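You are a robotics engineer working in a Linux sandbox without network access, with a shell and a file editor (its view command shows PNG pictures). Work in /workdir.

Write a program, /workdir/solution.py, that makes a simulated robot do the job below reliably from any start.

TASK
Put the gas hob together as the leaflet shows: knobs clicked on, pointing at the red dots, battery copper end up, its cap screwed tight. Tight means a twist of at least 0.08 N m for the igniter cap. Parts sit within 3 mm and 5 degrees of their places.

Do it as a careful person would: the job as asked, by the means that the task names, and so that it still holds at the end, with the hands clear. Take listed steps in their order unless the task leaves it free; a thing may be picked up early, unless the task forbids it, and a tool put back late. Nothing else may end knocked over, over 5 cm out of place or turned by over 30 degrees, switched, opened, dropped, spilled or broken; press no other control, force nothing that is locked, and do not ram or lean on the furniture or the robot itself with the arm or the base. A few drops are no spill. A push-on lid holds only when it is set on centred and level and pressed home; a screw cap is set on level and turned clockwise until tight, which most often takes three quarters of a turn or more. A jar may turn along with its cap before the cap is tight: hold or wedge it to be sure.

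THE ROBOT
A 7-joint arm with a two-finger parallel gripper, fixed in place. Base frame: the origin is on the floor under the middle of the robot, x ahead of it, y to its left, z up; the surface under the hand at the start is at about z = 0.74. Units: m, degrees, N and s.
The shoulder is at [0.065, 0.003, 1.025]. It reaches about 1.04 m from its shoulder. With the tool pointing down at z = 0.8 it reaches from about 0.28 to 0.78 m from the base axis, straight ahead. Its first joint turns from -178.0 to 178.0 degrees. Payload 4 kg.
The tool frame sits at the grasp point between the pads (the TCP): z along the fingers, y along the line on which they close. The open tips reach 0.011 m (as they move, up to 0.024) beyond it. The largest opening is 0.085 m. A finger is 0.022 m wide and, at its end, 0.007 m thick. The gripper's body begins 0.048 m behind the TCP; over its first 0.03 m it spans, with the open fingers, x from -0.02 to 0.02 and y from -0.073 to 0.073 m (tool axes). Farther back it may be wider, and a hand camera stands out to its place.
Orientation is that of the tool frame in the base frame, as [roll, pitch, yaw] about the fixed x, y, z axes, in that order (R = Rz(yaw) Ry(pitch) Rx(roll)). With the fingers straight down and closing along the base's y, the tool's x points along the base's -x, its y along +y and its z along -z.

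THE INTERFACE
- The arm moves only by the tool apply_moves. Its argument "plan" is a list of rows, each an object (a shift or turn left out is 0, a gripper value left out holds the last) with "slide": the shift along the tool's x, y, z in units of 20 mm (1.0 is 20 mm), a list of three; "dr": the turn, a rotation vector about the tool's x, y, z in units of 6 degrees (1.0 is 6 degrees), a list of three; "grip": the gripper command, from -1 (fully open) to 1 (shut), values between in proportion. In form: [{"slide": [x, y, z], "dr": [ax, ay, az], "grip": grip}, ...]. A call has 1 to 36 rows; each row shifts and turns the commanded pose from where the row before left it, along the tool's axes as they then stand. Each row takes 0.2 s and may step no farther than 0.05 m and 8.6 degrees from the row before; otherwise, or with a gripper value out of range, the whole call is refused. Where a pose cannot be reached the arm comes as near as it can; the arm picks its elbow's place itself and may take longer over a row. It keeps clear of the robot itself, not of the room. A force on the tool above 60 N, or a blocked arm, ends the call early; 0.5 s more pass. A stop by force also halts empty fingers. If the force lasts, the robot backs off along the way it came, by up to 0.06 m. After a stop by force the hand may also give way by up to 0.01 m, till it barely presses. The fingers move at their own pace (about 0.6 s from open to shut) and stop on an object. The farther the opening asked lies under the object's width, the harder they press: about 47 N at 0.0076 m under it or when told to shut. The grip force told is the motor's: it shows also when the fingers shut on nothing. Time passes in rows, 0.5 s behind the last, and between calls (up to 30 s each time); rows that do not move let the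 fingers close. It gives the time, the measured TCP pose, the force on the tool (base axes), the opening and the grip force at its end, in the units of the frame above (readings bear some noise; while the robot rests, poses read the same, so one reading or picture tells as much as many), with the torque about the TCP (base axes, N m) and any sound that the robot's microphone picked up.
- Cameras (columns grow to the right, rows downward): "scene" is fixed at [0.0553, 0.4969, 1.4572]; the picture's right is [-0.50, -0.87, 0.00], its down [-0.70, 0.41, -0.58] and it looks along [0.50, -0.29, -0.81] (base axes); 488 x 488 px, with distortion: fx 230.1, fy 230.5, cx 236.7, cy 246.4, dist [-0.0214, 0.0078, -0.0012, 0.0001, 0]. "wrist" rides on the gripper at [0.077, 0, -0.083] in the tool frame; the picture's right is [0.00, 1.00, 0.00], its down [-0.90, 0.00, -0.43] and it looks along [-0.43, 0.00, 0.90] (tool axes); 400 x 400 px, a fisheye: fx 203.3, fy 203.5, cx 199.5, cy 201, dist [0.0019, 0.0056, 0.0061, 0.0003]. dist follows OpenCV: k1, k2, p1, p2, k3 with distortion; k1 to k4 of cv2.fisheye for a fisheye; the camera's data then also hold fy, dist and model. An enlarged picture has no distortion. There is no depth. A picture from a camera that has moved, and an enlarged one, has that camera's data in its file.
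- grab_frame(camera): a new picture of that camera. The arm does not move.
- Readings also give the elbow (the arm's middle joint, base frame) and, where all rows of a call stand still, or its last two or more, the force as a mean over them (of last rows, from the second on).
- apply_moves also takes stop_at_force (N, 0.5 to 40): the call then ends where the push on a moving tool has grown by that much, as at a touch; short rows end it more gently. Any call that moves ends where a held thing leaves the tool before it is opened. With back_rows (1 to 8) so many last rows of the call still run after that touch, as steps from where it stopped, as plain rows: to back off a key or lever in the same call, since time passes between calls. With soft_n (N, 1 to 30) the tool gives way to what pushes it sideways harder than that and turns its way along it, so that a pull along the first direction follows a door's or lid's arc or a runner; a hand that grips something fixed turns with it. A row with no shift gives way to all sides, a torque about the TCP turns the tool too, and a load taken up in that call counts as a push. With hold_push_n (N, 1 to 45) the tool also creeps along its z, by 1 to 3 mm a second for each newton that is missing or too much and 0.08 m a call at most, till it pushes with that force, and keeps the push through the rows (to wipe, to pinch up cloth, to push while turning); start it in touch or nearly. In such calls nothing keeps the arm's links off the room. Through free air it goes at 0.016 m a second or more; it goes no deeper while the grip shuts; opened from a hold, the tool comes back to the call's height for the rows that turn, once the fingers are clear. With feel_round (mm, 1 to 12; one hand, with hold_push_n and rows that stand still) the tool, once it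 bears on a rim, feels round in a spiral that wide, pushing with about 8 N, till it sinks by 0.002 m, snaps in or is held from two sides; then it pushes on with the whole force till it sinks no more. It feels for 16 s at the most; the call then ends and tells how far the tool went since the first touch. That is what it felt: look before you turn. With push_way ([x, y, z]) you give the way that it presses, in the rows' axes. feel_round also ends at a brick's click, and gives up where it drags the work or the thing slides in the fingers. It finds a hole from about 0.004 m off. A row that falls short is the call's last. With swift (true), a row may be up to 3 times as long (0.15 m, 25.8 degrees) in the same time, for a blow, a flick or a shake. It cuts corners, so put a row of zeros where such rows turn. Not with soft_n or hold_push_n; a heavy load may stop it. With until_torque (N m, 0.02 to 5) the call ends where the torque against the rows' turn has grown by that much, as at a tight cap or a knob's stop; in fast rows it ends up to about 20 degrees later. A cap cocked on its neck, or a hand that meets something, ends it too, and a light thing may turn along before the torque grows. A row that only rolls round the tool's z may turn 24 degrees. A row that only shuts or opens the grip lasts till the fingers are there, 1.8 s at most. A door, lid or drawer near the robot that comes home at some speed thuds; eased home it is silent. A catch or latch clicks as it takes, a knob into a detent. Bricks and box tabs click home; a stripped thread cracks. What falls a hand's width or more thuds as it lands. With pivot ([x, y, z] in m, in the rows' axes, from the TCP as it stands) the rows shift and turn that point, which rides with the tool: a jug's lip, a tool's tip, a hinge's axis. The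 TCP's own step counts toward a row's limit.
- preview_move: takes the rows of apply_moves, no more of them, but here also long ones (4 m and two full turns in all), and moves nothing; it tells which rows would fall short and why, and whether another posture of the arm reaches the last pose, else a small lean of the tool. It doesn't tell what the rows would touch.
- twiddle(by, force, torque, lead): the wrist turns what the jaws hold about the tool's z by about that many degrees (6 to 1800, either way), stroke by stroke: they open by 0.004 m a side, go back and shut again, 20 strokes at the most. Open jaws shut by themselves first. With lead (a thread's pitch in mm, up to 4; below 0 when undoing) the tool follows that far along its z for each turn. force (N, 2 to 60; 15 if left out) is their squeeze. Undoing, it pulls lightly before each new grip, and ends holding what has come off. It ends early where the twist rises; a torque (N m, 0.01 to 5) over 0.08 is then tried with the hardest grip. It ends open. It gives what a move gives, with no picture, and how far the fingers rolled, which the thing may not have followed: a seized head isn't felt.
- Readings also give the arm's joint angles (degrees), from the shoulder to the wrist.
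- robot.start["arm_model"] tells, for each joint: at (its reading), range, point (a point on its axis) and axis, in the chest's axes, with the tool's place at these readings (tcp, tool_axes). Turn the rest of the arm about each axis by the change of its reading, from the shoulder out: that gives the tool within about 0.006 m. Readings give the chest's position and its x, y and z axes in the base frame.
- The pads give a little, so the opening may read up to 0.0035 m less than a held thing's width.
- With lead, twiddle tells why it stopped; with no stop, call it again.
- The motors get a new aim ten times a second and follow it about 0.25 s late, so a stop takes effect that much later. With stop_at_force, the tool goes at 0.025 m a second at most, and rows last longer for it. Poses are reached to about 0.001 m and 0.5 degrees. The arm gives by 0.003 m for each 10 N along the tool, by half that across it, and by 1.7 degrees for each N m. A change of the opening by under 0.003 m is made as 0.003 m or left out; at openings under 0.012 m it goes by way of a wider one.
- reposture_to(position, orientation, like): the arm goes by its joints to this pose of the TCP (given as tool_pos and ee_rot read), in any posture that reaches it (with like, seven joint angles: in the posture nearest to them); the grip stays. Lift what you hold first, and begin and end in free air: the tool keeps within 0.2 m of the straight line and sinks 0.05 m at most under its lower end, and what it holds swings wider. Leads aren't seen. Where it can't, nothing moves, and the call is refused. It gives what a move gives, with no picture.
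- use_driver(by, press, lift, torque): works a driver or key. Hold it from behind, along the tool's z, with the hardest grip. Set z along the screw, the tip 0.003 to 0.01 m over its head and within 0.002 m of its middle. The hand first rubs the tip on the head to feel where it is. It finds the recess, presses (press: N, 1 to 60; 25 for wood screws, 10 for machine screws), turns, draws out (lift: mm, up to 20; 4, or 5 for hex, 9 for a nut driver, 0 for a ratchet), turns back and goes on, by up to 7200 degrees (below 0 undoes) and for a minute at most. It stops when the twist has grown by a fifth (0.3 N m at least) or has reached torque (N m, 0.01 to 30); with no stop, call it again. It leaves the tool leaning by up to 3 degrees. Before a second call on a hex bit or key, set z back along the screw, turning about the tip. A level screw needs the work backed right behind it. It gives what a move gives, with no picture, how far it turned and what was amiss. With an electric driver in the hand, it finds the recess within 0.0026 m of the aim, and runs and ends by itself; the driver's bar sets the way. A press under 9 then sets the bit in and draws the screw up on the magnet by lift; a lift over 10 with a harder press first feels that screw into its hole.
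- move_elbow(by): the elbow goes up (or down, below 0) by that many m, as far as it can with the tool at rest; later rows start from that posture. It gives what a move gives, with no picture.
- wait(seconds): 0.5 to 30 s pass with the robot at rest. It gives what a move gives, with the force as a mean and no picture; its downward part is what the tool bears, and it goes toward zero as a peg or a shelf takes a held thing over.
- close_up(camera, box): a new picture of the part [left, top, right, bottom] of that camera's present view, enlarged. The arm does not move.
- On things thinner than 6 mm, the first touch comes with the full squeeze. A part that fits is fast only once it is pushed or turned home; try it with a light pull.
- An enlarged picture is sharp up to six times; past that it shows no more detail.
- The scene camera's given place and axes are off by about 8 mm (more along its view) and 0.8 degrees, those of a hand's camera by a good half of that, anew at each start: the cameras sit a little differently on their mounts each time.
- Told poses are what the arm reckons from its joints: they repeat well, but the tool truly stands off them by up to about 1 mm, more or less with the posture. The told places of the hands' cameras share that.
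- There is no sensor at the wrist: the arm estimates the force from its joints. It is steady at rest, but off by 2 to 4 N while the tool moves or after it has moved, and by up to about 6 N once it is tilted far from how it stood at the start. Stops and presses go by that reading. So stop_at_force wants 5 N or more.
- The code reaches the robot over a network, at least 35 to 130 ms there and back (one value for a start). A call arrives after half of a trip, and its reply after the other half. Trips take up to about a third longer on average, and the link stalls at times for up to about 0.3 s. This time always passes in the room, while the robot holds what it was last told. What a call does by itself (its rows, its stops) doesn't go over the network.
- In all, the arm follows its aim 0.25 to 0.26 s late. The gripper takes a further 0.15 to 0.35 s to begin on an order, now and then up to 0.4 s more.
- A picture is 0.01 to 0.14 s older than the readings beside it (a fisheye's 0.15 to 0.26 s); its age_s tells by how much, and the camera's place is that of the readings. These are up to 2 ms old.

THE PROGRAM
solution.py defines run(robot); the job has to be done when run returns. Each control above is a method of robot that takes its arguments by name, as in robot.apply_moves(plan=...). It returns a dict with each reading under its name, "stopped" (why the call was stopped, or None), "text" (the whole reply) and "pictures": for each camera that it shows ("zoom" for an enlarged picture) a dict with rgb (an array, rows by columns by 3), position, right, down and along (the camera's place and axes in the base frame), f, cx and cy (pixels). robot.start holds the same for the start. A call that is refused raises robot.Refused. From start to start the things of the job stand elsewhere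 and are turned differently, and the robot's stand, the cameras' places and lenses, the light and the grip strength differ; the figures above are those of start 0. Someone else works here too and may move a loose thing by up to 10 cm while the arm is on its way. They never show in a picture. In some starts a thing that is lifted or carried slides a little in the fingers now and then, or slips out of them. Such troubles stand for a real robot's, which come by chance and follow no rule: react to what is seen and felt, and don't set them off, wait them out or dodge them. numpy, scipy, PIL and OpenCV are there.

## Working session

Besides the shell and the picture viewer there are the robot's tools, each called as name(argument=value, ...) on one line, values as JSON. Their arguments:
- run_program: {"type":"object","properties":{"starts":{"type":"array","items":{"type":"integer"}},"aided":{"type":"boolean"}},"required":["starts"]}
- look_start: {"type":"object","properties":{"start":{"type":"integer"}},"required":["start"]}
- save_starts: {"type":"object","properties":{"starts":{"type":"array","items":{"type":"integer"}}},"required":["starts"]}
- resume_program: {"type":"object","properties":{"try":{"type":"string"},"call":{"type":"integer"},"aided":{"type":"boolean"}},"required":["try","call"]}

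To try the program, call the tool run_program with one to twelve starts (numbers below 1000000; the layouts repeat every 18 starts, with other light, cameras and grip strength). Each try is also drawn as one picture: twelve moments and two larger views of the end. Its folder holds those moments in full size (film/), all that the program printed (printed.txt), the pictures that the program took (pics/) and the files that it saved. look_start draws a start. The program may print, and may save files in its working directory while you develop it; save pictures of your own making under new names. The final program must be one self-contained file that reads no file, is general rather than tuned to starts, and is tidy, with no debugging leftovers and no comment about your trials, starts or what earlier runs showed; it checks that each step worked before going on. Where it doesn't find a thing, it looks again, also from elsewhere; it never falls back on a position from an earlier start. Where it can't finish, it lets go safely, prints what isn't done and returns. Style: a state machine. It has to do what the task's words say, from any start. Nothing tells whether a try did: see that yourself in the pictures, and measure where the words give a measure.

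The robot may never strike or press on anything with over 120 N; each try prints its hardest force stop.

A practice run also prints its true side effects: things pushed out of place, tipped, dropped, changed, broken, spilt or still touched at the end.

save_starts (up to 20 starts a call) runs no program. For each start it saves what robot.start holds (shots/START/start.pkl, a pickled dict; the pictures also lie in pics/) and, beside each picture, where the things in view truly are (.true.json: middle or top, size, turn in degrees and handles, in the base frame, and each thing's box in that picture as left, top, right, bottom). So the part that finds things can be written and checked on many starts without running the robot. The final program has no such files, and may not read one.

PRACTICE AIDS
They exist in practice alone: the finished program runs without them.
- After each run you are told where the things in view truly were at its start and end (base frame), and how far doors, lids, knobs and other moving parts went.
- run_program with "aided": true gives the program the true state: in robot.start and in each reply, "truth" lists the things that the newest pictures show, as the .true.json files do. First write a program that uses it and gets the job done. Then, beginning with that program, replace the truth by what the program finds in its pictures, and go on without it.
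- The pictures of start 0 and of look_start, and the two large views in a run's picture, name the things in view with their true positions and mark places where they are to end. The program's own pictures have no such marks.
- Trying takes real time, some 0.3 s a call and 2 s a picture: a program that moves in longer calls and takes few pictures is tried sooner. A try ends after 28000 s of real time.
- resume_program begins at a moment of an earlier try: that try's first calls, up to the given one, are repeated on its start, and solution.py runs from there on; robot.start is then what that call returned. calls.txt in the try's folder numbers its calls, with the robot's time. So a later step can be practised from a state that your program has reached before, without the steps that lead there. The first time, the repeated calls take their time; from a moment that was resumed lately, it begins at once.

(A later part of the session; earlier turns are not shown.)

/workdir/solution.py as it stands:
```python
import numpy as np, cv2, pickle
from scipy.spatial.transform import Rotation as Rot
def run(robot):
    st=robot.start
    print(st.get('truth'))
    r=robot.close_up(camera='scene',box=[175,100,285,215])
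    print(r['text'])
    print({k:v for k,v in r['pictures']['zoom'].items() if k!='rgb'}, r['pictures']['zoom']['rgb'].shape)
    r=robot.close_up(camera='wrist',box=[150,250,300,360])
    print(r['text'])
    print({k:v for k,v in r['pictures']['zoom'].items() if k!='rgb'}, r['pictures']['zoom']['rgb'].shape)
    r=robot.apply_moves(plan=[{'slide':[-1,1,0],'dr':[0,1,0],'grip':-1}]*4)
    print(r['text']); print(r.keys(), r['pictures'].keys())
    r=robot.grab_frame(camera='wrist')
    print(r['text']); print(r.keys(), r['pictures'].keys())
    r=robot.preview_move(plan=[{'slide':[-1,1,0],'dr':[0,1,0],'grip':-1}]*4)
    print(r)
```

```bash
cd /workdir; ls runs/003_start0 runs/003_start0/*/; cut -c1-600 runs/003_start0/printed.txt; cat runs/003_start0/calls.txt
```

```text
runs/003_start0:
calls.txt
film
film.png
pics
printed.txt
solution.py

runs/003_start0/film/:
00_0s.png
01_0s.png
02_0s.png
03_0s.png
04_0s.png
05_0s.png
06_3s.png
07_3s.png
08_3s.png
09_3s.png
10_3s.png
11_3s.png

runs/003_start0/pics/:
000_scene.json
000_scene.png
000_wrist.json
000_wrist.png
001_zoom.json
001_zoom.png
002_zoom.json
002_zoom.png
004_wrist.json
004_wrist.png
[{'name': 'large burner crown', 'centre': [0.282, 0.378, 0.749], 'size': [0.06, 0.06, 0.019], 'yaw': 8.0, 'tilt': 0, 'foot_top_z': [0.74, 0.759]}, {'name': 'large burner cap', 'centre': [0.407, -0.358, 0.747], 'size': [0.062, 0.062, 0.014], 'yaw': -2.0, 'tilt': 0, 'foot_top_z': [0.74, 0.754]}, {'name': 'medium burner crown', 'centre': [0.375, 0.481, 0.749], 'size': [0.052, 0.052, 0.019], 'yaw': 31.0, 'tilt': 0, 'foot_top_z': [0.74, 0.759]}, {'name': 'medium burner cap', 'centre': [0.371, -0.261, 0.747], 'size': [0.054, 0.054, 0.014], 'yaw': 2.0, 'tilt': 0, 'foot_top_z': [0.74, 0.754]}, {'name'
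4.22 times; it has an f, cx and cy of its own
{'position': array([0.0553, 0.4969, 1.4572]), 'right': array([-0.5016, -0.8651,  0.    ]), 'down': array([-0.7042,  0.4083, -0.5808]), 'along': array([ 0.5025, -0.2913, -0.814 ]), 'f': 970.5, 'cx': 272.4, 'cy': 620.2, 'age_s': 0.053} (488, 488, 3)
1.95 times; it has an f, cx and cy of its own
{'position': array([ 0.3808, -0.0541,  1.1752]), 'right': array([ 9.0e-04,  1.0e+00, -1.4e-03]), 'down': array([ 9.016e-01, -2.000e-04,  4.325e-01]), 'along': array([ 0.4325, -0.0017, -0.9016]), 'f': 395.6, 'cx': 124.3, 'cy': -66.7, 'age_s': 0.241} (400, 400, 3)
time_s: 2.5
tool_pos: [0.5319, 0.022, 1.0816]
ee_rot: [179.8, -22.5, -179.9]
ft_force: [1.9, 0.2, 0.5]
moment: [-0.22, 0.05, 0.09]
gripper_width: 0.0851
grasp_force: 0.1
joint angles: [171.1, -42.3, 156.5, 44.8, 12.3, 117.4, 171.6]
elbow: [0.341, -0.0259, 1.338]
out of reach, approached as far as the arm can: row 4 (row 4: joint 6 at its end (1 is at the shoulder); short by 0.006 m and 1.0 degrees)
joints allow a turn about the tool's z of: [350.0, 0.0]
chest position: [-0.0001, -0.0001, 1.0249]
chest axes: [[1.0, 0.0, 0.0], [0.0, 1.0, 0.0], [0.0, 0.0, 1.0]]
dict_keys(['stopped', 'text', 'time_s', 'tool_pos', 'ee_rot', 'ft_force', 'moment', 'gripper_width', 'grasp_force', 'joint angles', 'elbow', 'out of reach, approached as far as the arm can', "joints allow a turn about the tool's z of", 'chest position', 'chest axes', 'truth', 'pictures']) dict_keys([])
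taken
dict_keys(['stopped', 'text', 'taken', 'truth', 'pictures']) dict_keys(['wrist'])
{'stopped': None, 'text': 'would fall short: row 1, 2, 3, 4 (row 1: joint 1, 6, 7 at its end (1 is at the shoulder); short by 0.026 m and 6.0 degrees; no clear posture reaches the last pose from here)', 'would fall short': 'row 1, 2, 3, 4 (row 1: joint 1, 6, 7 at its end (1 is at the shoulder); short by 0.026 m and 6.0 degrees; no clear posture reaches the last pose from here)', 'truth': [{'name': 'large burner crown', 'centre': [0.282, 0.378, 0.749], 'size': [0.06, 0.06, 0.019], 'yaw': 8.0, 'tilt': 0, 'foot_top_z': [0.74, 0.759]}, {'name': 'large burner cap', 'centre': [0.407, -0.358, 0.747],
1 0.0 s close_up
2 0.1 s close_up
3 2.5 s apply_moves
4 2.5 s grab_frame
5 2.6 s preview_move
```

View /workdir/runs/003_start0/film.png

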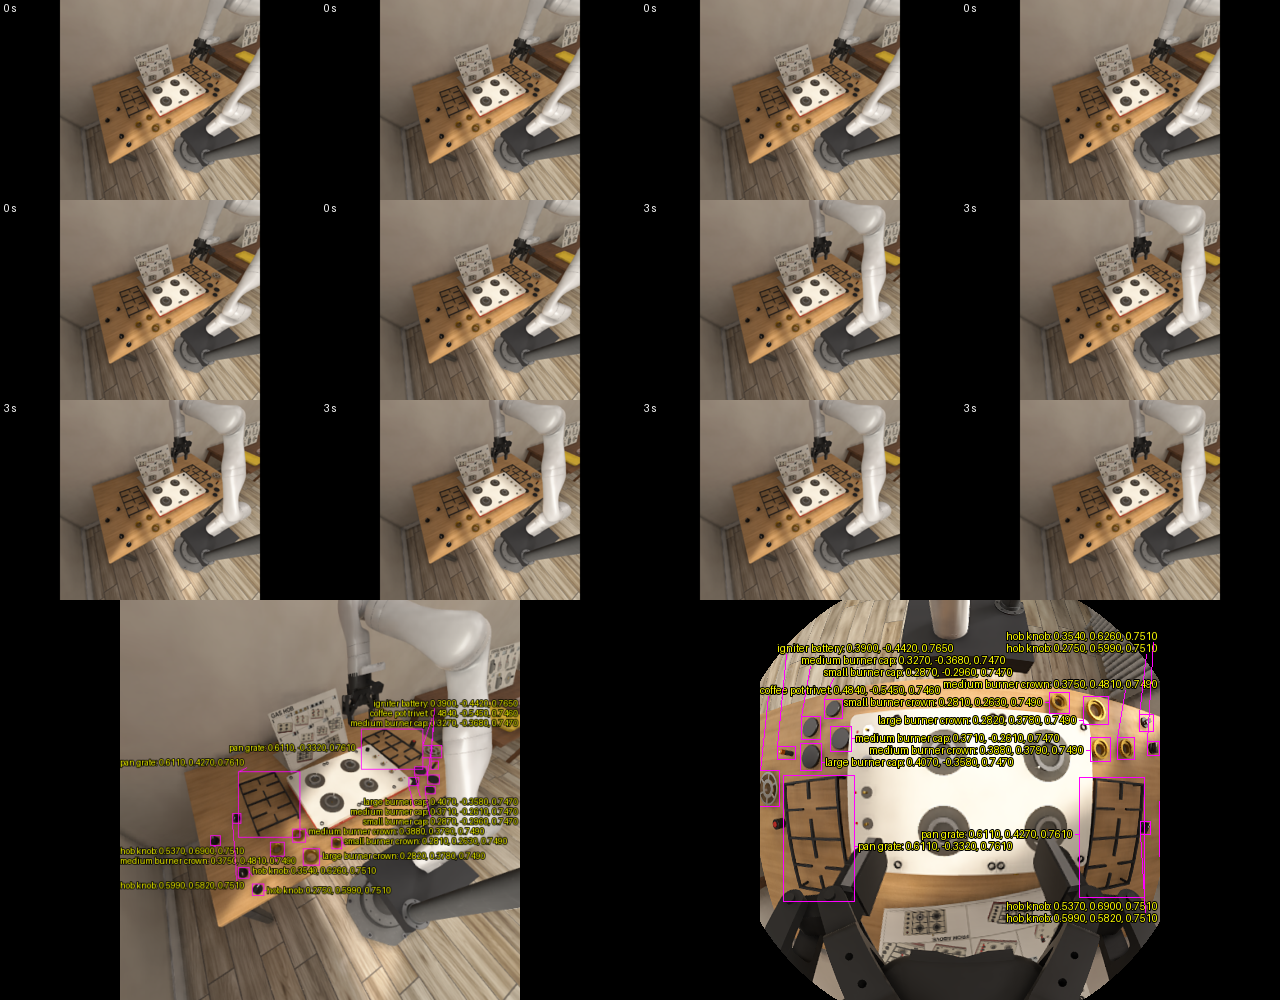

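```bash
cd /workdir; cat > tmp/lib0.py <<'E'
import numpy as np, cv2, pickle
from scipy.spatial.transform import Rotation as Rot
def down(yaw=0,lean=0):
    "yaw 0: tool x = -base x. lean: fingers forward (towards -tool x)"
    return Rot.from_euler('z',yaw,degrees=True).as_matrix()@np.diag([-1.,1,-1])@Rot.from_euler('y',-lean,degrees=True).as_matrix()
class Arm:
    def __init__(s,robot):
        s.r=robot; s.take(robot.start); s.grip=-1; s.log=[]
    def take(s,r):
        if 'tool_pos' in r:
            s.p=np.array(r['tool_pos']); s.R=Rot.from_euler('xyz',r['ee_rot'],degrees=True).as_matrix(); s.last=r
        return r
    def rows(s,p,R,step=0.04,turn=8,p0=None,R0=None):
        p0=s.p if p0 is None else p0; R0=s.R if R0 is None else R0
        rv=Rot.from_matrix(R0.T@R).as_rotvec(degrees=True); d=np.array(p)-p0
        n=int(max(1,np.ceil(np.linalg.norm(d)/step),np.ceil(np.linalg.norm(rv)/turn)))
        out=[]
        for i in range(n):
            Ri=R0@Rot.from_rotvec(rv*i/n,degrees=True).as_matrix()
            out.append({'slide':(Ri.T@d/n/0.02).tolist(),'dr':(rv/n/6).tolist(),'grip':s.grip})
        return out
    def go(s,p,R=None,step=0.04,turn=8,**k):
        R=s.R if R is None else R
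        rows=s.rows(p,R,step,turn)
        for i in range(0,len(rows),36):
            r=s.take(s.r.apply_moves(plan=rows[i:i+36],**k))
        print('go',np.round(p,4),'->',r['tool_pos'],r['ee_rot'],r['ft_force'],r['joint angles'],r['stopped'],[ (k,v) for k,v in r.items() if 'reach' in k or 'sound' in k or 'hear' in k])
        return r
    def pic(s,box=None):
        r=s.r.grab_frame(camera='wrist') if box is None else s.r.close_up(camera='wrist',box=box)
        return list(r['pictures'].values())[0]
E
cat tmp/lib0.py > solution.py; cat >> solution.py <<'E'
def run(robot):
    a=Arm(robot)
    r=a.take(robot.reposture_to(position=[0.45,0.03,1.08],orientation=[180,0,180],like=[0,15,0,85,0,80,180]))
    print(r['text'])
    a.go([0.58,0.05,1.08],down(0,45))
    robot.wait(seconds=0.5)
    a.pic()
    a.pic([120,100,280,260])
    a.go([0.64,0.05,1.1],down(0,50))
    robot.wait(seconds=0.5)
    a.pic()
    a.pic([100,80,300,280])
    for x in (100,160,220):
        for y in (90,150,210):
            a.pic([x,y,x+80,y+80])
E
```

```text
(no output)
```

run_program(starts=[0])

```text
start 0: the program ran to its end; ended at 12 s after 18 calls; force stops 0; side effects: none; picture: runs/004_start0/film.png
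truly, at the start (base frame, m): large burner crown middle [0.282, 0.378, 0.749], turned 8.0 degrees; large burner cap middle [0.407, -0.358, 0.747], turned -2.0 degrees; medium burner crown middle [0.375, 0.481, 0.749], turned 31.0 degrees; medium burner cap middle [0.371, -0.261, 0.747], turned 2.0 degrees; small burner crown middle [0.281, 0.263, 0.749], turned -128.0 degrees; small burner cap middle [0.287, -0.296, 0.747], turned -7.0 degrees; medium burner crown middle [0.388, 0.379, 0.749], turned -96.0 degrees; medium burner cap middle [0.327, -0.368, 0.747], turned -99.0 degrees; pan grate middle [0.611, 0.427, 0.761], turned -92.0 degrees; pan grate middle [0.611, -0.332, 0.761], turned -87.0 degrees; coffee pot trivet middle [0.484, -0.545, 0.746], turned -70.0 degrees; igniter battery middle [0.39, -0.442, 0.765], turned 93.0 degrees; hob knob middle [0.275, 0.599, 0.751], turned -63.0 degrees; hob knob middle [0.354, 0.626, 0.751], turned -180.0 degrees; hob knob middle [0.537, 0.69, 0.751], turned -9.0 degrees; hob knob middle [0.599, 0.582, 0.751], turned 147.0 degrees
truly, at the end (base frame, m): large burner crown middle [0.282, 0.378, 0.749], turned 8.0 degrees; large burner cap middle [0.407, -0.358, 0.747], turned -2.0 degrees; medium burner crown middle [0.375, 0.481, 0.749], turned 31.0 degrees; medium burner cap middle [0.371, -0.261, 0.747], turned 2.0 degrees; small burner crown middle [0.281, 0.263, 0.749], turned -128.0 degrees; small burner cap middle [0.287, -0.296, 0.747], turned -7.0 degrees; medium burner crown middle [0.388, 0.379, 0.749], turned -96.0 degrees; medium burner cap middle [0.327, -0.368, 0.747], turned -99.0 degrees; pan grate middle [0.611, 0.427, 0.761], turned -92.0 degrees; pan grate middle [0.611, -0.332, 0.761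], turned -87.0 degrees; coffee pot trivet middle [0.484, -0.545, 0.746], turned -70.0 degrees; igniter battery middle [0.39, -0.442, 0.765], turned 93.0 degrees; hob knob middle [0.275, 0.599, 0.751], turned -63.0 degrees; hob knob middle [0.354, 0.626, 0.751], turned -180.0 degrees; hob knob middle [0.537, 0.69, 0.751], turned -9.0 degrees; hob knob middle [0.599, 0.582, 0.751], turned 147.0 degrees
time_s: 6.0
tool_pos: [0.45, 0.0302, 1.0794]
ee_rot: [-179.8, 0.1, -179.9]
ft_force: [0.4, -0.3, 0.1]
moment: [-0.06, -0.16, 0.1]
gripper_width: 0.0851
grasp_force: 0.1
joint angles: [1.4, 11.1, -3.8, 87.9, 1.0, 80.9, 174.9]
elbow: [0.141, -0.0029, 1.438]
chest position: [-0.0001, -0.0001, 1.0249]
chest axes: [[1.0, 0.0, 0.0], [0.0, 1.0, 0.0], [0.0, 0.0, 1.0]]
go [0.58 0.05 1.08] -> [0.5803, 0.0499, 1.081] [179.7, 44.7, 179.7] [2.8, -1.7, -1.2] [5.7, 3.8, -3.6, 113.4, 20.2, 19.6, 154.1] None []
go [0.64 0.05 1.1 ] -> [0.6397, 0.0495, 1.0992] [-179.9, 50.0, 180.0] [3.6, -0.4, -1.5] [7.1, 9.1, -1.2, 107.8, 26.4, 15.0, 149.1] None []
```

```bash
cd /workdir; ls runs/004_start0/pics | grep png; cat > tmp/mont.py <<'E'
import sys, cv2, numpy as np, glob
# usage: mont.py out cols size [rot] files...
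out=sys.argv[1]; cols=int(sys.argv[2]); size=int(sys.argv[3]); fs=sys.argv[4:]
rot=False
if fs[0]=='rot': rot=True; fs=fs[1:]
ims=[]
for f in fs:
    im=cv2.imread(f)
    if rot: im=im[::-1,::-1].copy()
    im=cv2.resize(im,(size,size),interpolation=cv2.INTER_CUBIC if im.shape[0]<size else cv2.INTER_AREA)
    cv2.putText(im,f.split('/')[-1][:-4],(3,14),0,0.45,(0,255,255),1)
    ims.append(im)
while len(ims)%cols: ims.append(np.zeros_like(ims[0]))
cv2.imwrite(out,np.vstack([np.hstack(ims[i:i+cols]) for i in range(0,len(ims),cols)]))
E
python3 tmp/mont.py tmp/m.png 2 600 rot $(ls runs/004_start0/pics/*.png | sed -n 3,6p)
```

```text
000_scene.png
000_wrist.png
005_wrist.png
006_zoom.png
010_wrist.png
011_zoom.png
012_zoom.png
013_zoom.png
014_zoom.png
015_zoom.png
016_zoom.png
017_zoom.png
018_zoom.png
019_zoom.png
020_zoom.png
```

View /workdir/tmp/m.png

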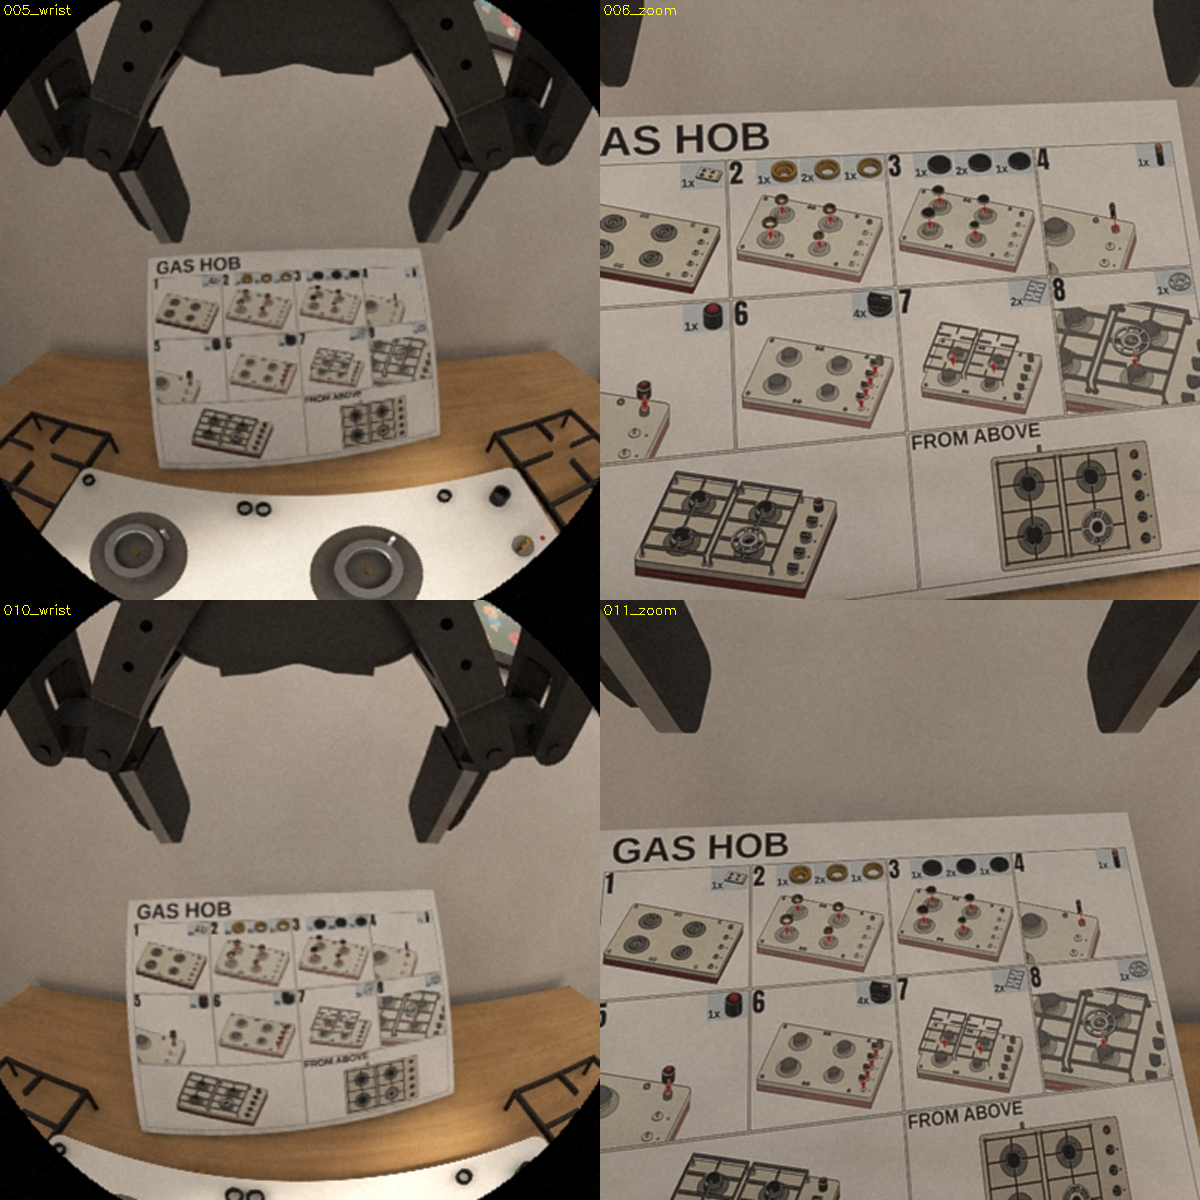

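```bash
cd /workdir; cat >> tmp/lib0.py <<'E'
def project(pic,P):
    P=np.atleast_2d(P)-pic['position']
    c=np.stack([P@pic['right'],P@pic['down'],P@pic['along']],1)
    if pic.get('model')=='fisheye':
        r=np.hypot(c[:,0],c[:,1]); th=np.arctan2(r,c[:,2]); k=pic['dist']
        td=th*(1+k[0]*th**2+k[1]*th**4+k[2]*th**6+k[3]*th**8)
        s=td/np.maximum(r,1e-9)
        return np.stack([pic['f']*c[:,0]*s+pic['cx'],pic['fy']*c[:,1]*s+pic['cy']],1)
    return np.stack([pic['f']*c[:,0]/c[:,2]+pic['cx'],pic['f']*c[:,1]/c[:,2]+pic['cy']],1)
def zoom(a,pic,P,half):
    u,v=project(pic,P)[0]
    return a.pic([int(u-half),int(v-half),int(u+half),int(v+half)])
E
cat tmp/lib0.py > solution.py; cat >> solution.py <<'E'
def run(robot):
    a=Arm(robot)
    r=a.take(robot.reposture_to(position=[0.45,0.03,1.08],orientation=[180,0,180],like=[0,15,0,85,0,80,180]))
    a.go([0.62,0.05,1.04],down(0,30))
    robot.wait(seconds=0.5)
    a.pic()
    for y in (120,170,215):
        for x in (120,170,220,270):
            a.pic([x-5,y-5,x+60,y+60])
    a.go([0.5,0.05,1.0],down(0,0))
    # hob details
    for P in ([0.39,0.19,0.79],[0.39,-0.01,0.79],[0.55,-0.01,0.79],[0.55,0.19,0.79],[0.40,-0.17,0.79],[0.53,-0.17,0.79],[0.58,-0.17,0.79]):
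        a.go(np.array(P)+[0.045,0,0.08],down(0,0))
        robot.wait(seconds=0.5)
        p=a.pic(); zoom(a,p,P,60)
E
```

```text
(no output)
```

run_program(starts=[0])

```text
start 0: the program ran to its end; ended at 32 s after 45 calls; force stops 0; side effects: none; picture: runs/005_start0/film.png
truly, at the start (base frame, m): large burner crown middle [0.282, 0.378, 0.749], turned 8.0 degrees; large burner cap middle [0.407, -0.358, 0.747], turned -2.0 degrees; medium burner crown middle [0.375, 0.481, 0.749], turned 31.0 degrees; medium burner cap middle [0.371, -0.261, 0.747], turned 2.0 degrees; small burner crown middle [0.281, 0.263, 0.749], turned -128.0 degrees; small burner cap middle [0.287, -0.296, 0.747], turned -7.0 degrees; medium burner crown middle [0.388, 0.379, 0.749], turned -96.0 degrees; medium burner cap middle [0.327, -0.368, 0.747], turned -99.0 degrees; pan grate middle [0.611, 0.427, 0.761], turned -92.0 degrees; pan grate middle [0.611, -0.332, 0.761], turned -87.0 degrees; coffee pot trivet middle [0.484, -0.545, 0.746], turned -70.0 degrees; igniter battery middle [0.39, -0.442, 0.765], turned 93.0 degrees; hob knob middle [0.275, 0.599, 0.751], turned -63.0 degrees; hob knob middle [0.354, 0.626, 0.751], turned -180.0 degrees; hob knob middle [0.537, 0.69, 0.751], turned -9.0 degrees; hob knob middle [0.599, 0.582, 0.751], turned 147.0 degrees
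truly, at the end (base frame, m): large burner crown middle [0.282, 0.378, 0.749], turned 8.0 degrees; large burner cap middle [0.407, -0.358, 0.747], turned -2.0 degrees; medium burner crown middle [0.375, 0.481, 0.749], turned 31.0 degrees; medium burner cap middle [0.371, -0.261, 0.747], turned 2.0 degrees; small burner crown middle [0.281, 0.263, 0.749], turned -128.0 degrees; small burner cap middle [0.287, -0.296, 0.747], turned -7.0 degrees; medium burner crown middle [0.388, 0.379, 0.749], turned -96.0 degrees; medium burner cap middle [0.327, -0.368, 0.747], turned -99.0 degrees; pan grate middle [0.611, 0.427, 0.761], turned -92.0 degrees; pan grate middle [0.611, -0.332, 0.761], turned -87.0 degrees; coffee pot trivet middle [0.484, -0.545, 0.746], turned -70.0 degrees; igniter battery middle [0.39, -0.442, 0.765], turned 93.0 degrees; hob knob middle [0.275, 0.599, 0.751], turned -63.0 degrees; hob knob middle [0.354, 0.626, 0.751], turned -180.0 degrees; hob knob middle [0.537, 0.69, 0.751], turned -9.0 degrees; hob knob middle [0.599, 0.582, 0.751], turned 147.0 degrees
go [0.62 0.05 1.04] -> [0.6203, 0.0511, 1.0419] [179.8, 29.9, 180.0] [4.1, 0.5, -2.2] [2.7, 16.5, -5.5, 95.7, 8.3, 38.5, 167.4] None []
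go [0.5  0.05 1.  ] -> [0.499, 0.0494, 0.999] [-179.8, 0.5, -179.8] [1.8, 0.3, -0.2] [2.3, 20.4, -5.7, 90.4, 2.4, 68.9, 171.7] None []
go [0.435 0.19  0.87 ] -> [0.4347, 0.1902, 0.8699] [-179.8, -0.2, -179.8] [2.9, 0.0, 1.0] [20.2, 28.2, -9.2, 106.0, 6.0, 46.6, 147.7] None []
go [ 0.435 -0.01   0.87 ] -> [0.4349, -0.0106, 0.8689] [179.7, -0.1, 179.8] [2.9, 0.3, 1.6] [-18.5, 25.0, -21.9, 114.3, 12.8, 43.1, 168.8] None []
go [ 0.595 -0.01   0.87 ] -> [0.5953, -0.0091, 0.8697] [179.9, -0.1, -179.7] [4.0, 0.4, -2.3] [-16.3, 43.2, -27.0, 81.6, 20.8, 60.3, 165.4] None []
go [0.595 0.19  0.87 ] -> [0.596, 0.1878, 0.8706] [-179.9, 0.1, 179.6] [1.0, 1.5, -0.7] [6.4, 46.5, -25.0, 73.9, 20.1, 63.9, 146.2] None []
go [ 0.445 -0.17   0.87 ] -> [0.4454, -0.1684, 0.8697] [-180.0, 0.2, -179.9] [1.5, 1.0, 0.2] [-60.5, 41.2, -57.7, 105.4, 41.4, 57.2, 165.3] None []
go [ 0.575 -0.17   0.87 ] -> [0.5752, -0.1698, 0.8683] [179.8, -0.1, -179.9] [2.6, 0.4, -0.4] [-44.8, 52.3, -52.9, 79.4, 42.3, 69.2, 168.0] None []
go [ 0.625 -0.17   0.87 ] -> [0.6244, -0.1705, 0.8704] [-179.8, -0.3, 180.0] [0.7, 0.5, -2.1] [-38.7, 56.7, -51.2, 67.1, 42.6, 74.8, 170.6] None []
```

```bash
cd /workdir; python3 tmp/mont.py tmp/m.png 4 400 rot $(ls runs/005_start0/pics/*.png | sed -n 4,15p | tac); python3 tmp/mont.py tmp/m2.png 4 400 $(ls runs/005_start0/pics/*.png | sed -n '16,$p')
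```

```text
(no output)
```

View /workdir/tmp/m.png

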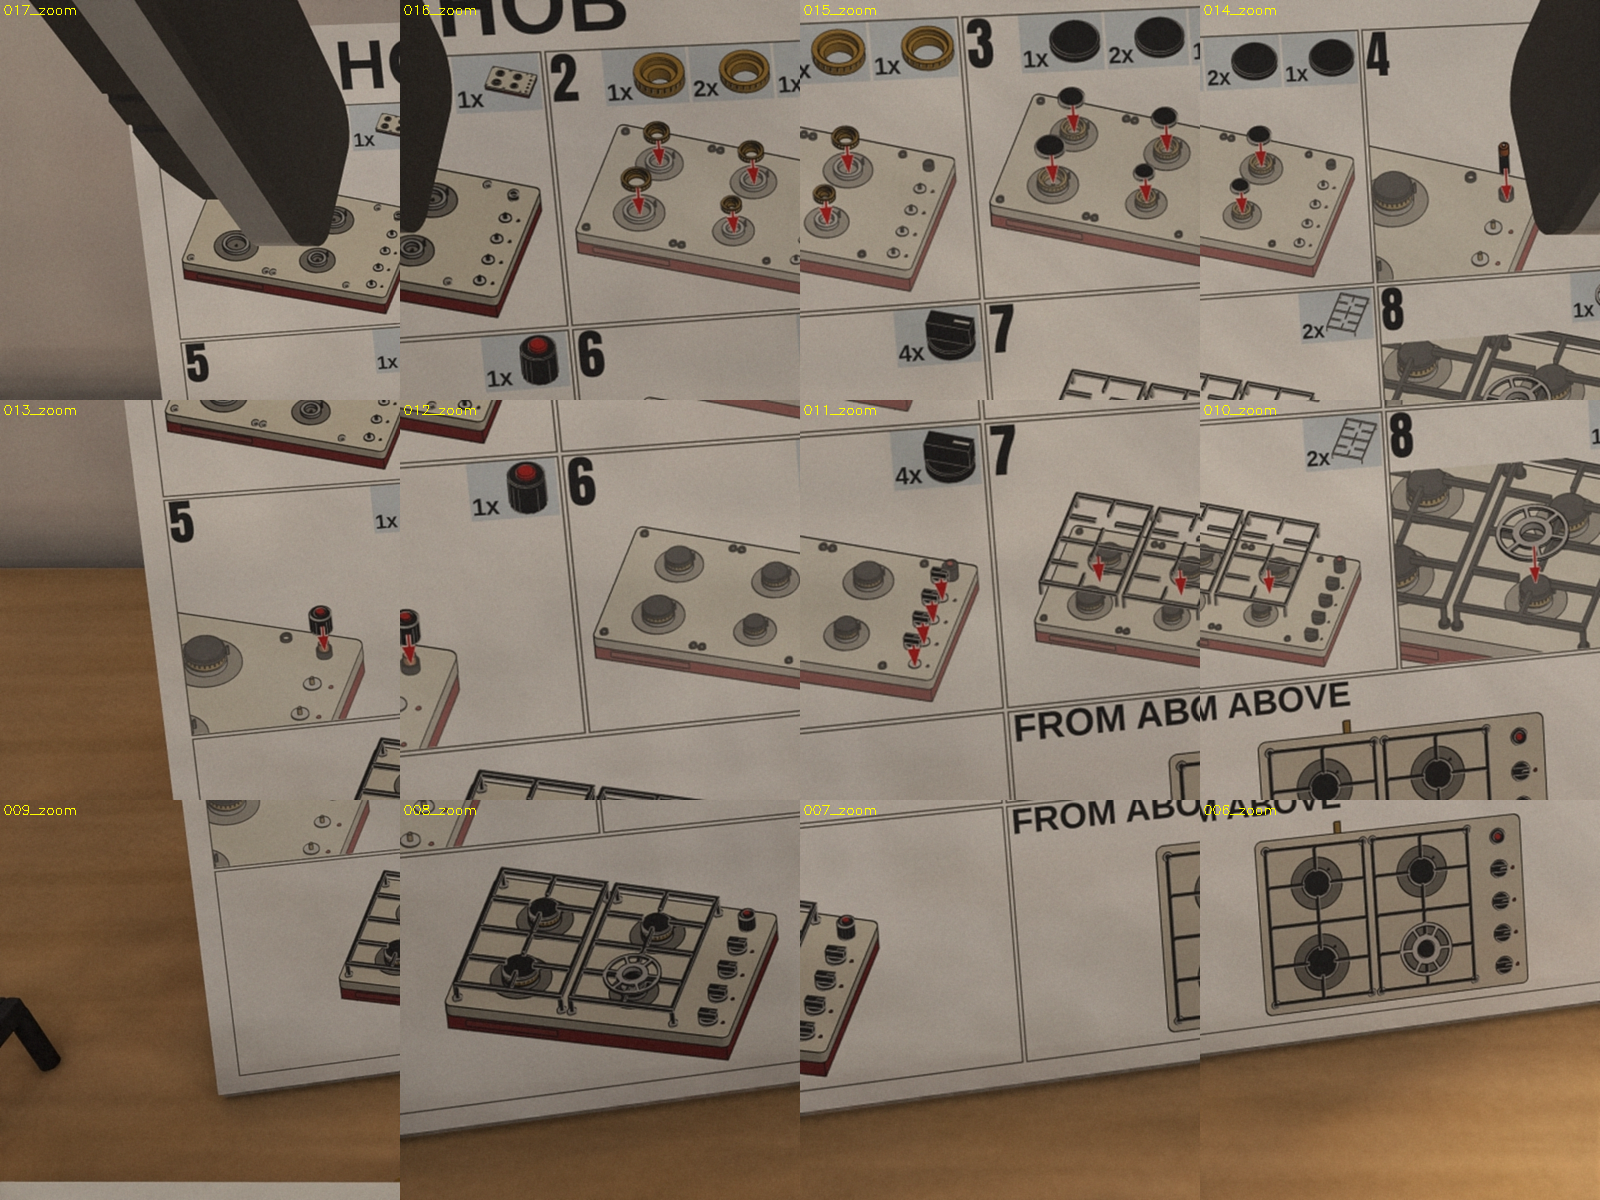

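View /workdir/tmp/m2.png

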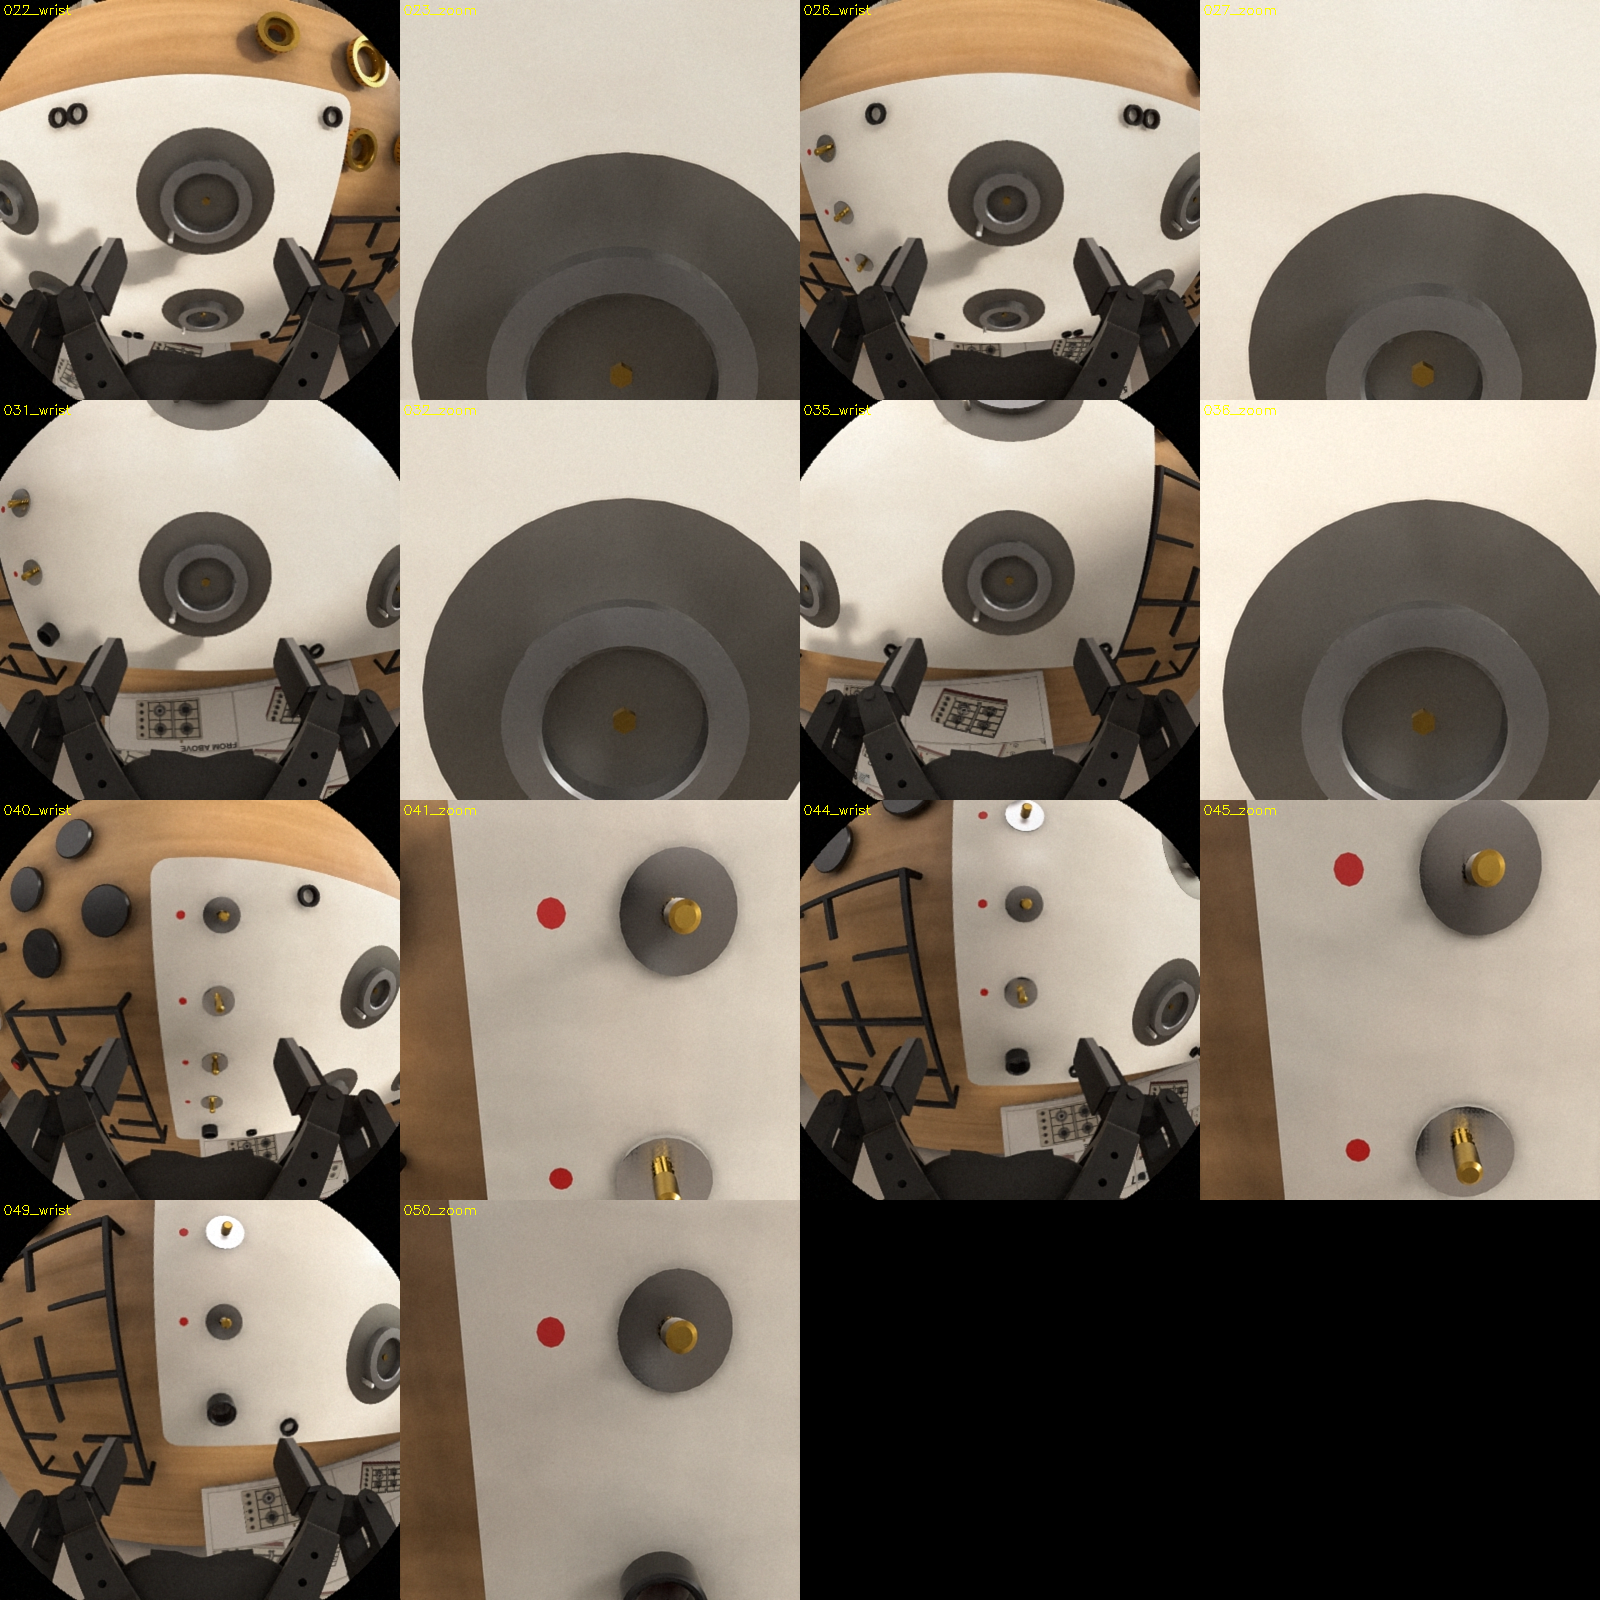

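```bash
cd /workdir; cat tmp/lib0.py > solution.py; cat >> solution.py <<'E'
def run(robot):
    a=Arm(robot)
    r=a.take(robot.reposture_to(position=[0.45,0.03,1.08],orientation=[180,0,180],like=[0,15,0,85,0,80,180]))
    a.go([0.4,0.3,0.95],down(40))
    for P,yaw,half in (([0.281,0.263,0.749],40,50),([0.282,0.378,0.749],50,55),([0.354,0.626,0.751],60,34),([0.599,0.582,0.751],50,34),([0.611,0.427,0.761],40,90)):
        for off,h in ((0.077,0.08),(-0.04,0.08)):
            R=down(yaw)
            a.go(np.array(P)-R[:,0]*off+[0,0,h],R)
            robot.wait(seconds=0.5)
            p=a.pic(); zoom(a,p,P,half)
    a.go([0.45,0.0,0.97],down(0))
    a.go([0.4,-0.3,0.95],down(-40))
    for P,yaw,half in (([0.407,-0.358,0.747],-40,55),([0.39,-0.442,0.765],-50,40),([0.484,-0.545,0.746],-50,80),([0.56,-0.49,0.755],-50,50)):
        for off,h in ((0.077,0.08),(-0.04,0.08)):
            R=down(yaw)
            a.go(np.array(P)-R[:,0]*off+[0,0,h],R)
            robot.wait(seconds=0.5)
            p=a.pic(); zoom(a,p,P,half)
E
```

```text
(no output)
```

run_program(starts=[0])

```text
start 0: the program crashed; ended at 35 s after 38 calls; force stops 0; side effects: none; picture: runs/006_start0/film.png
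truly, at the start (base frame, m): large burner crown middle [0.282, 0.378, 0.749], turned 8.0 degrees; large burner cap middle [0.407, -0.358, 0.747], turned -2.0 degrees; medium burner crown middle [0.375, 0.481, 0.749], turned 31.0 degrees; medium burner cap middle [0.371, -0.261, 0.747], turned 2.0 degrees; small burner crown middle [0.281, 0.263, 0.749], turned -128.0 degrees; small burner cap middle [0.287, -0.296, 0.747], turned -7.0 degrees; medium burner crown middle [0.388, 0.379, 0.749], turned -96.0 degrees; medium burner cap middle [0.327, -0.368, 0.747], turned -99.0 degrees; pan grate middle [0.611, 0.427, 0.761], turned -92.0 degrees; pan grate middle [0.611, -0.332, 0.761], turned -87.0 degrees; coffee pot trivet middle [0.484, -0.545, 0.746], turned -70.0 degrees; igniter battery middle [0.39, -0.442, 0.765], turned 93.0 degrees; hob knob middle [0.275, 0.599, 0.751], turned -63.0 degrees; hob knob middle [0.354, 0.626, 0.751], turned -180.0 degrees; hob knob middle [0.537, 0.69, 0.751], turned -9.0 degrees; hob knob middle [0.599, 0.582, 0.751], turned 147.0 degrees
truly, at the end (base frame, m): large burner crown middle [0.282, 0.378, 0.749], turned 8.0 degrees; large burner cap middle [0.407, -0.358, 0.747], turned -2.0 degrees; medium burner crown middle [0.375, 0.481, 0.749], turned 31.0 degrees; medium burner cap middle [0.371, -0.261, 0.747], turned 2.0 degrees; small burner crown middle [0.281, 0.263, 0.749], turned -128.0 degrees; small burner cap middle [0.287, -0.296, 0.747], turned -7.0 degrees; medium burner crown middle [0.388, 0.379, 0.749], turned -96.0 degrees; medium burner cap middle [0.327, -0.368, 0.747], turned -99.0 degrees; pan grate middle [0.611, 0.427, 0.761], turned -92.0 degrees; pan grate middle [0.611, -0.332, 0.761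], turned -87.0 degrees; coffee pot trivet middle [0.484, -0.545, 0.746], turned -70.0 degrees; igniter battery middle [0.39, -0.442, 0.765], turned 93.0 degrees; hob knob middle [0.275, 0.599, 0.751], turned -63.0 degrees; hob knob middle [0.354, 0.626, 0.751], turned -180.0 degrees; hob knob middle [0.537, 0.69, 0.751], turned -9.0 degrees; hob knob middle [0.599, 0.582, 0.751], turned 147.0 degrees
2, -0.8] [46.6, 43.5, -19.3, 88.1, 16.8, 52.2, 158.5] None []
go [0.2563 0.3474 0.829 ] -> [0.2557, 0.347, 0.829] [180.0, 0.7, -130.4] [2.3, 0.4, -2.0] [45.6, 31.6, -20.7, 113.3, 18.0, 37.5, 151.8] None []
go [0.3925 0.6927 0.831 ] -> [0.3757, 0.6526, 0.8298] [179.9, -0.1, -121.1] [1.5, 1.4, 0.1] [63.6, 79.8, -18.8, 3.8, 18.5, 96.7, 174.1] None [('out of reach, approached as far as the arm can', 'row 9 (row 9: joint 4, 7 at its end (1 is at the shoulder); short by 0.007 m and 0.0 degrees)')]
go [0.334  0.5914 0.831 ] -> [0.334, 0.5912, 0.8315] [180.0, 0.0, -120.1] [0.9, -0.7, 1.3] [55.7, 60.4, -25.9, 51.5, 23.5, 72.2, 163.2] None []
go [0.6485 0.641  0.831 ] -> [0.4487, 0.6096, 0.8306] [179.7, 0.1, -123.3] [1.1, -0.6, 0.1] [54.6, 78.4, -41.8, 10.0, 40.6, 94.0, 175.4] None [('out of reach, approached as far as the arm can', 'row 3 (row 3: joint 7 at its end (1 is at the shoulder); short by 0.004 m and 0.0 degrees)')]
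go [0.5733 0.5514 0.831 ] -> [0.4621, 0.6027, 0.8302] [179.8, 0.0, -124.2] [2.1, -0.5, -1.6] [53.9, 80.8, -68.9, 6.9, 67.8, 96.5, 175.4] None [('out of reach, approached as far as the arm can', 'row 1 (row 1: joint 7 at its end (1 is at the shoulder); short by 0.019 m and 1.0 degrees)')]
go [0.67   0.4765 0.841 ] -> [0.4852, 0.5881, 0.8317] [179.9, 0.2, -126.0] [2.1, 0.1, -0.8] [52.8, 82.4, -102.3, 5.7, 101.4, 98.6, 175.6] None [('out of reach, approached as far as the arm can', 'row 1 (row 1: joint 7 at its end (1 is at the shoulder); short by 0.007 m and 0.0 degrees)')]
Traceback (most recent call last):
  File "solution.py", line 53, in run
    p=a.pic(); zoom(a,p,P,half)
               ~~~~^^^^^^^^^^^^
  File "solution.py", line 43, in zoom
    return a.pic([int(u-half),int(v-half),int(u+half),int(v+half)])
           ~~~~~^^^^^^^^^^^^^^^^^^^^^^^^^^^^^^^^^^^^^^^^^^^^^^^^^^^
  File "solution.py", line 30, in pic
    r=s.r.grab_frame(camera='wrist') if box is None else s.r.close_up(camera='wrist',box=box)
                                                         ~~~~~~~~~~~~^^^^^^^^^^^^^^^^^^^^^^^^
Refused: -78 is not a number from 0 to 400
```

```bash
cd /workdir; python3 tmp/mont.py tmp/m.png 5 360 $(ls runs/006_start0/pics/*zoom.png); python3 - <<'E'
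import cv2,numpy as np
a=np.vstack([cv2.imread(f'tmp/sheet_scene{i}.png') for i in (1,2)])
a=cv2.resize(a,None,fx=0.66,fy=0.66,interpolation=cv2.INTER_AREA)
cv2.imwrite('tmp/m2.png',a)
E
```

```text
(no output)
```

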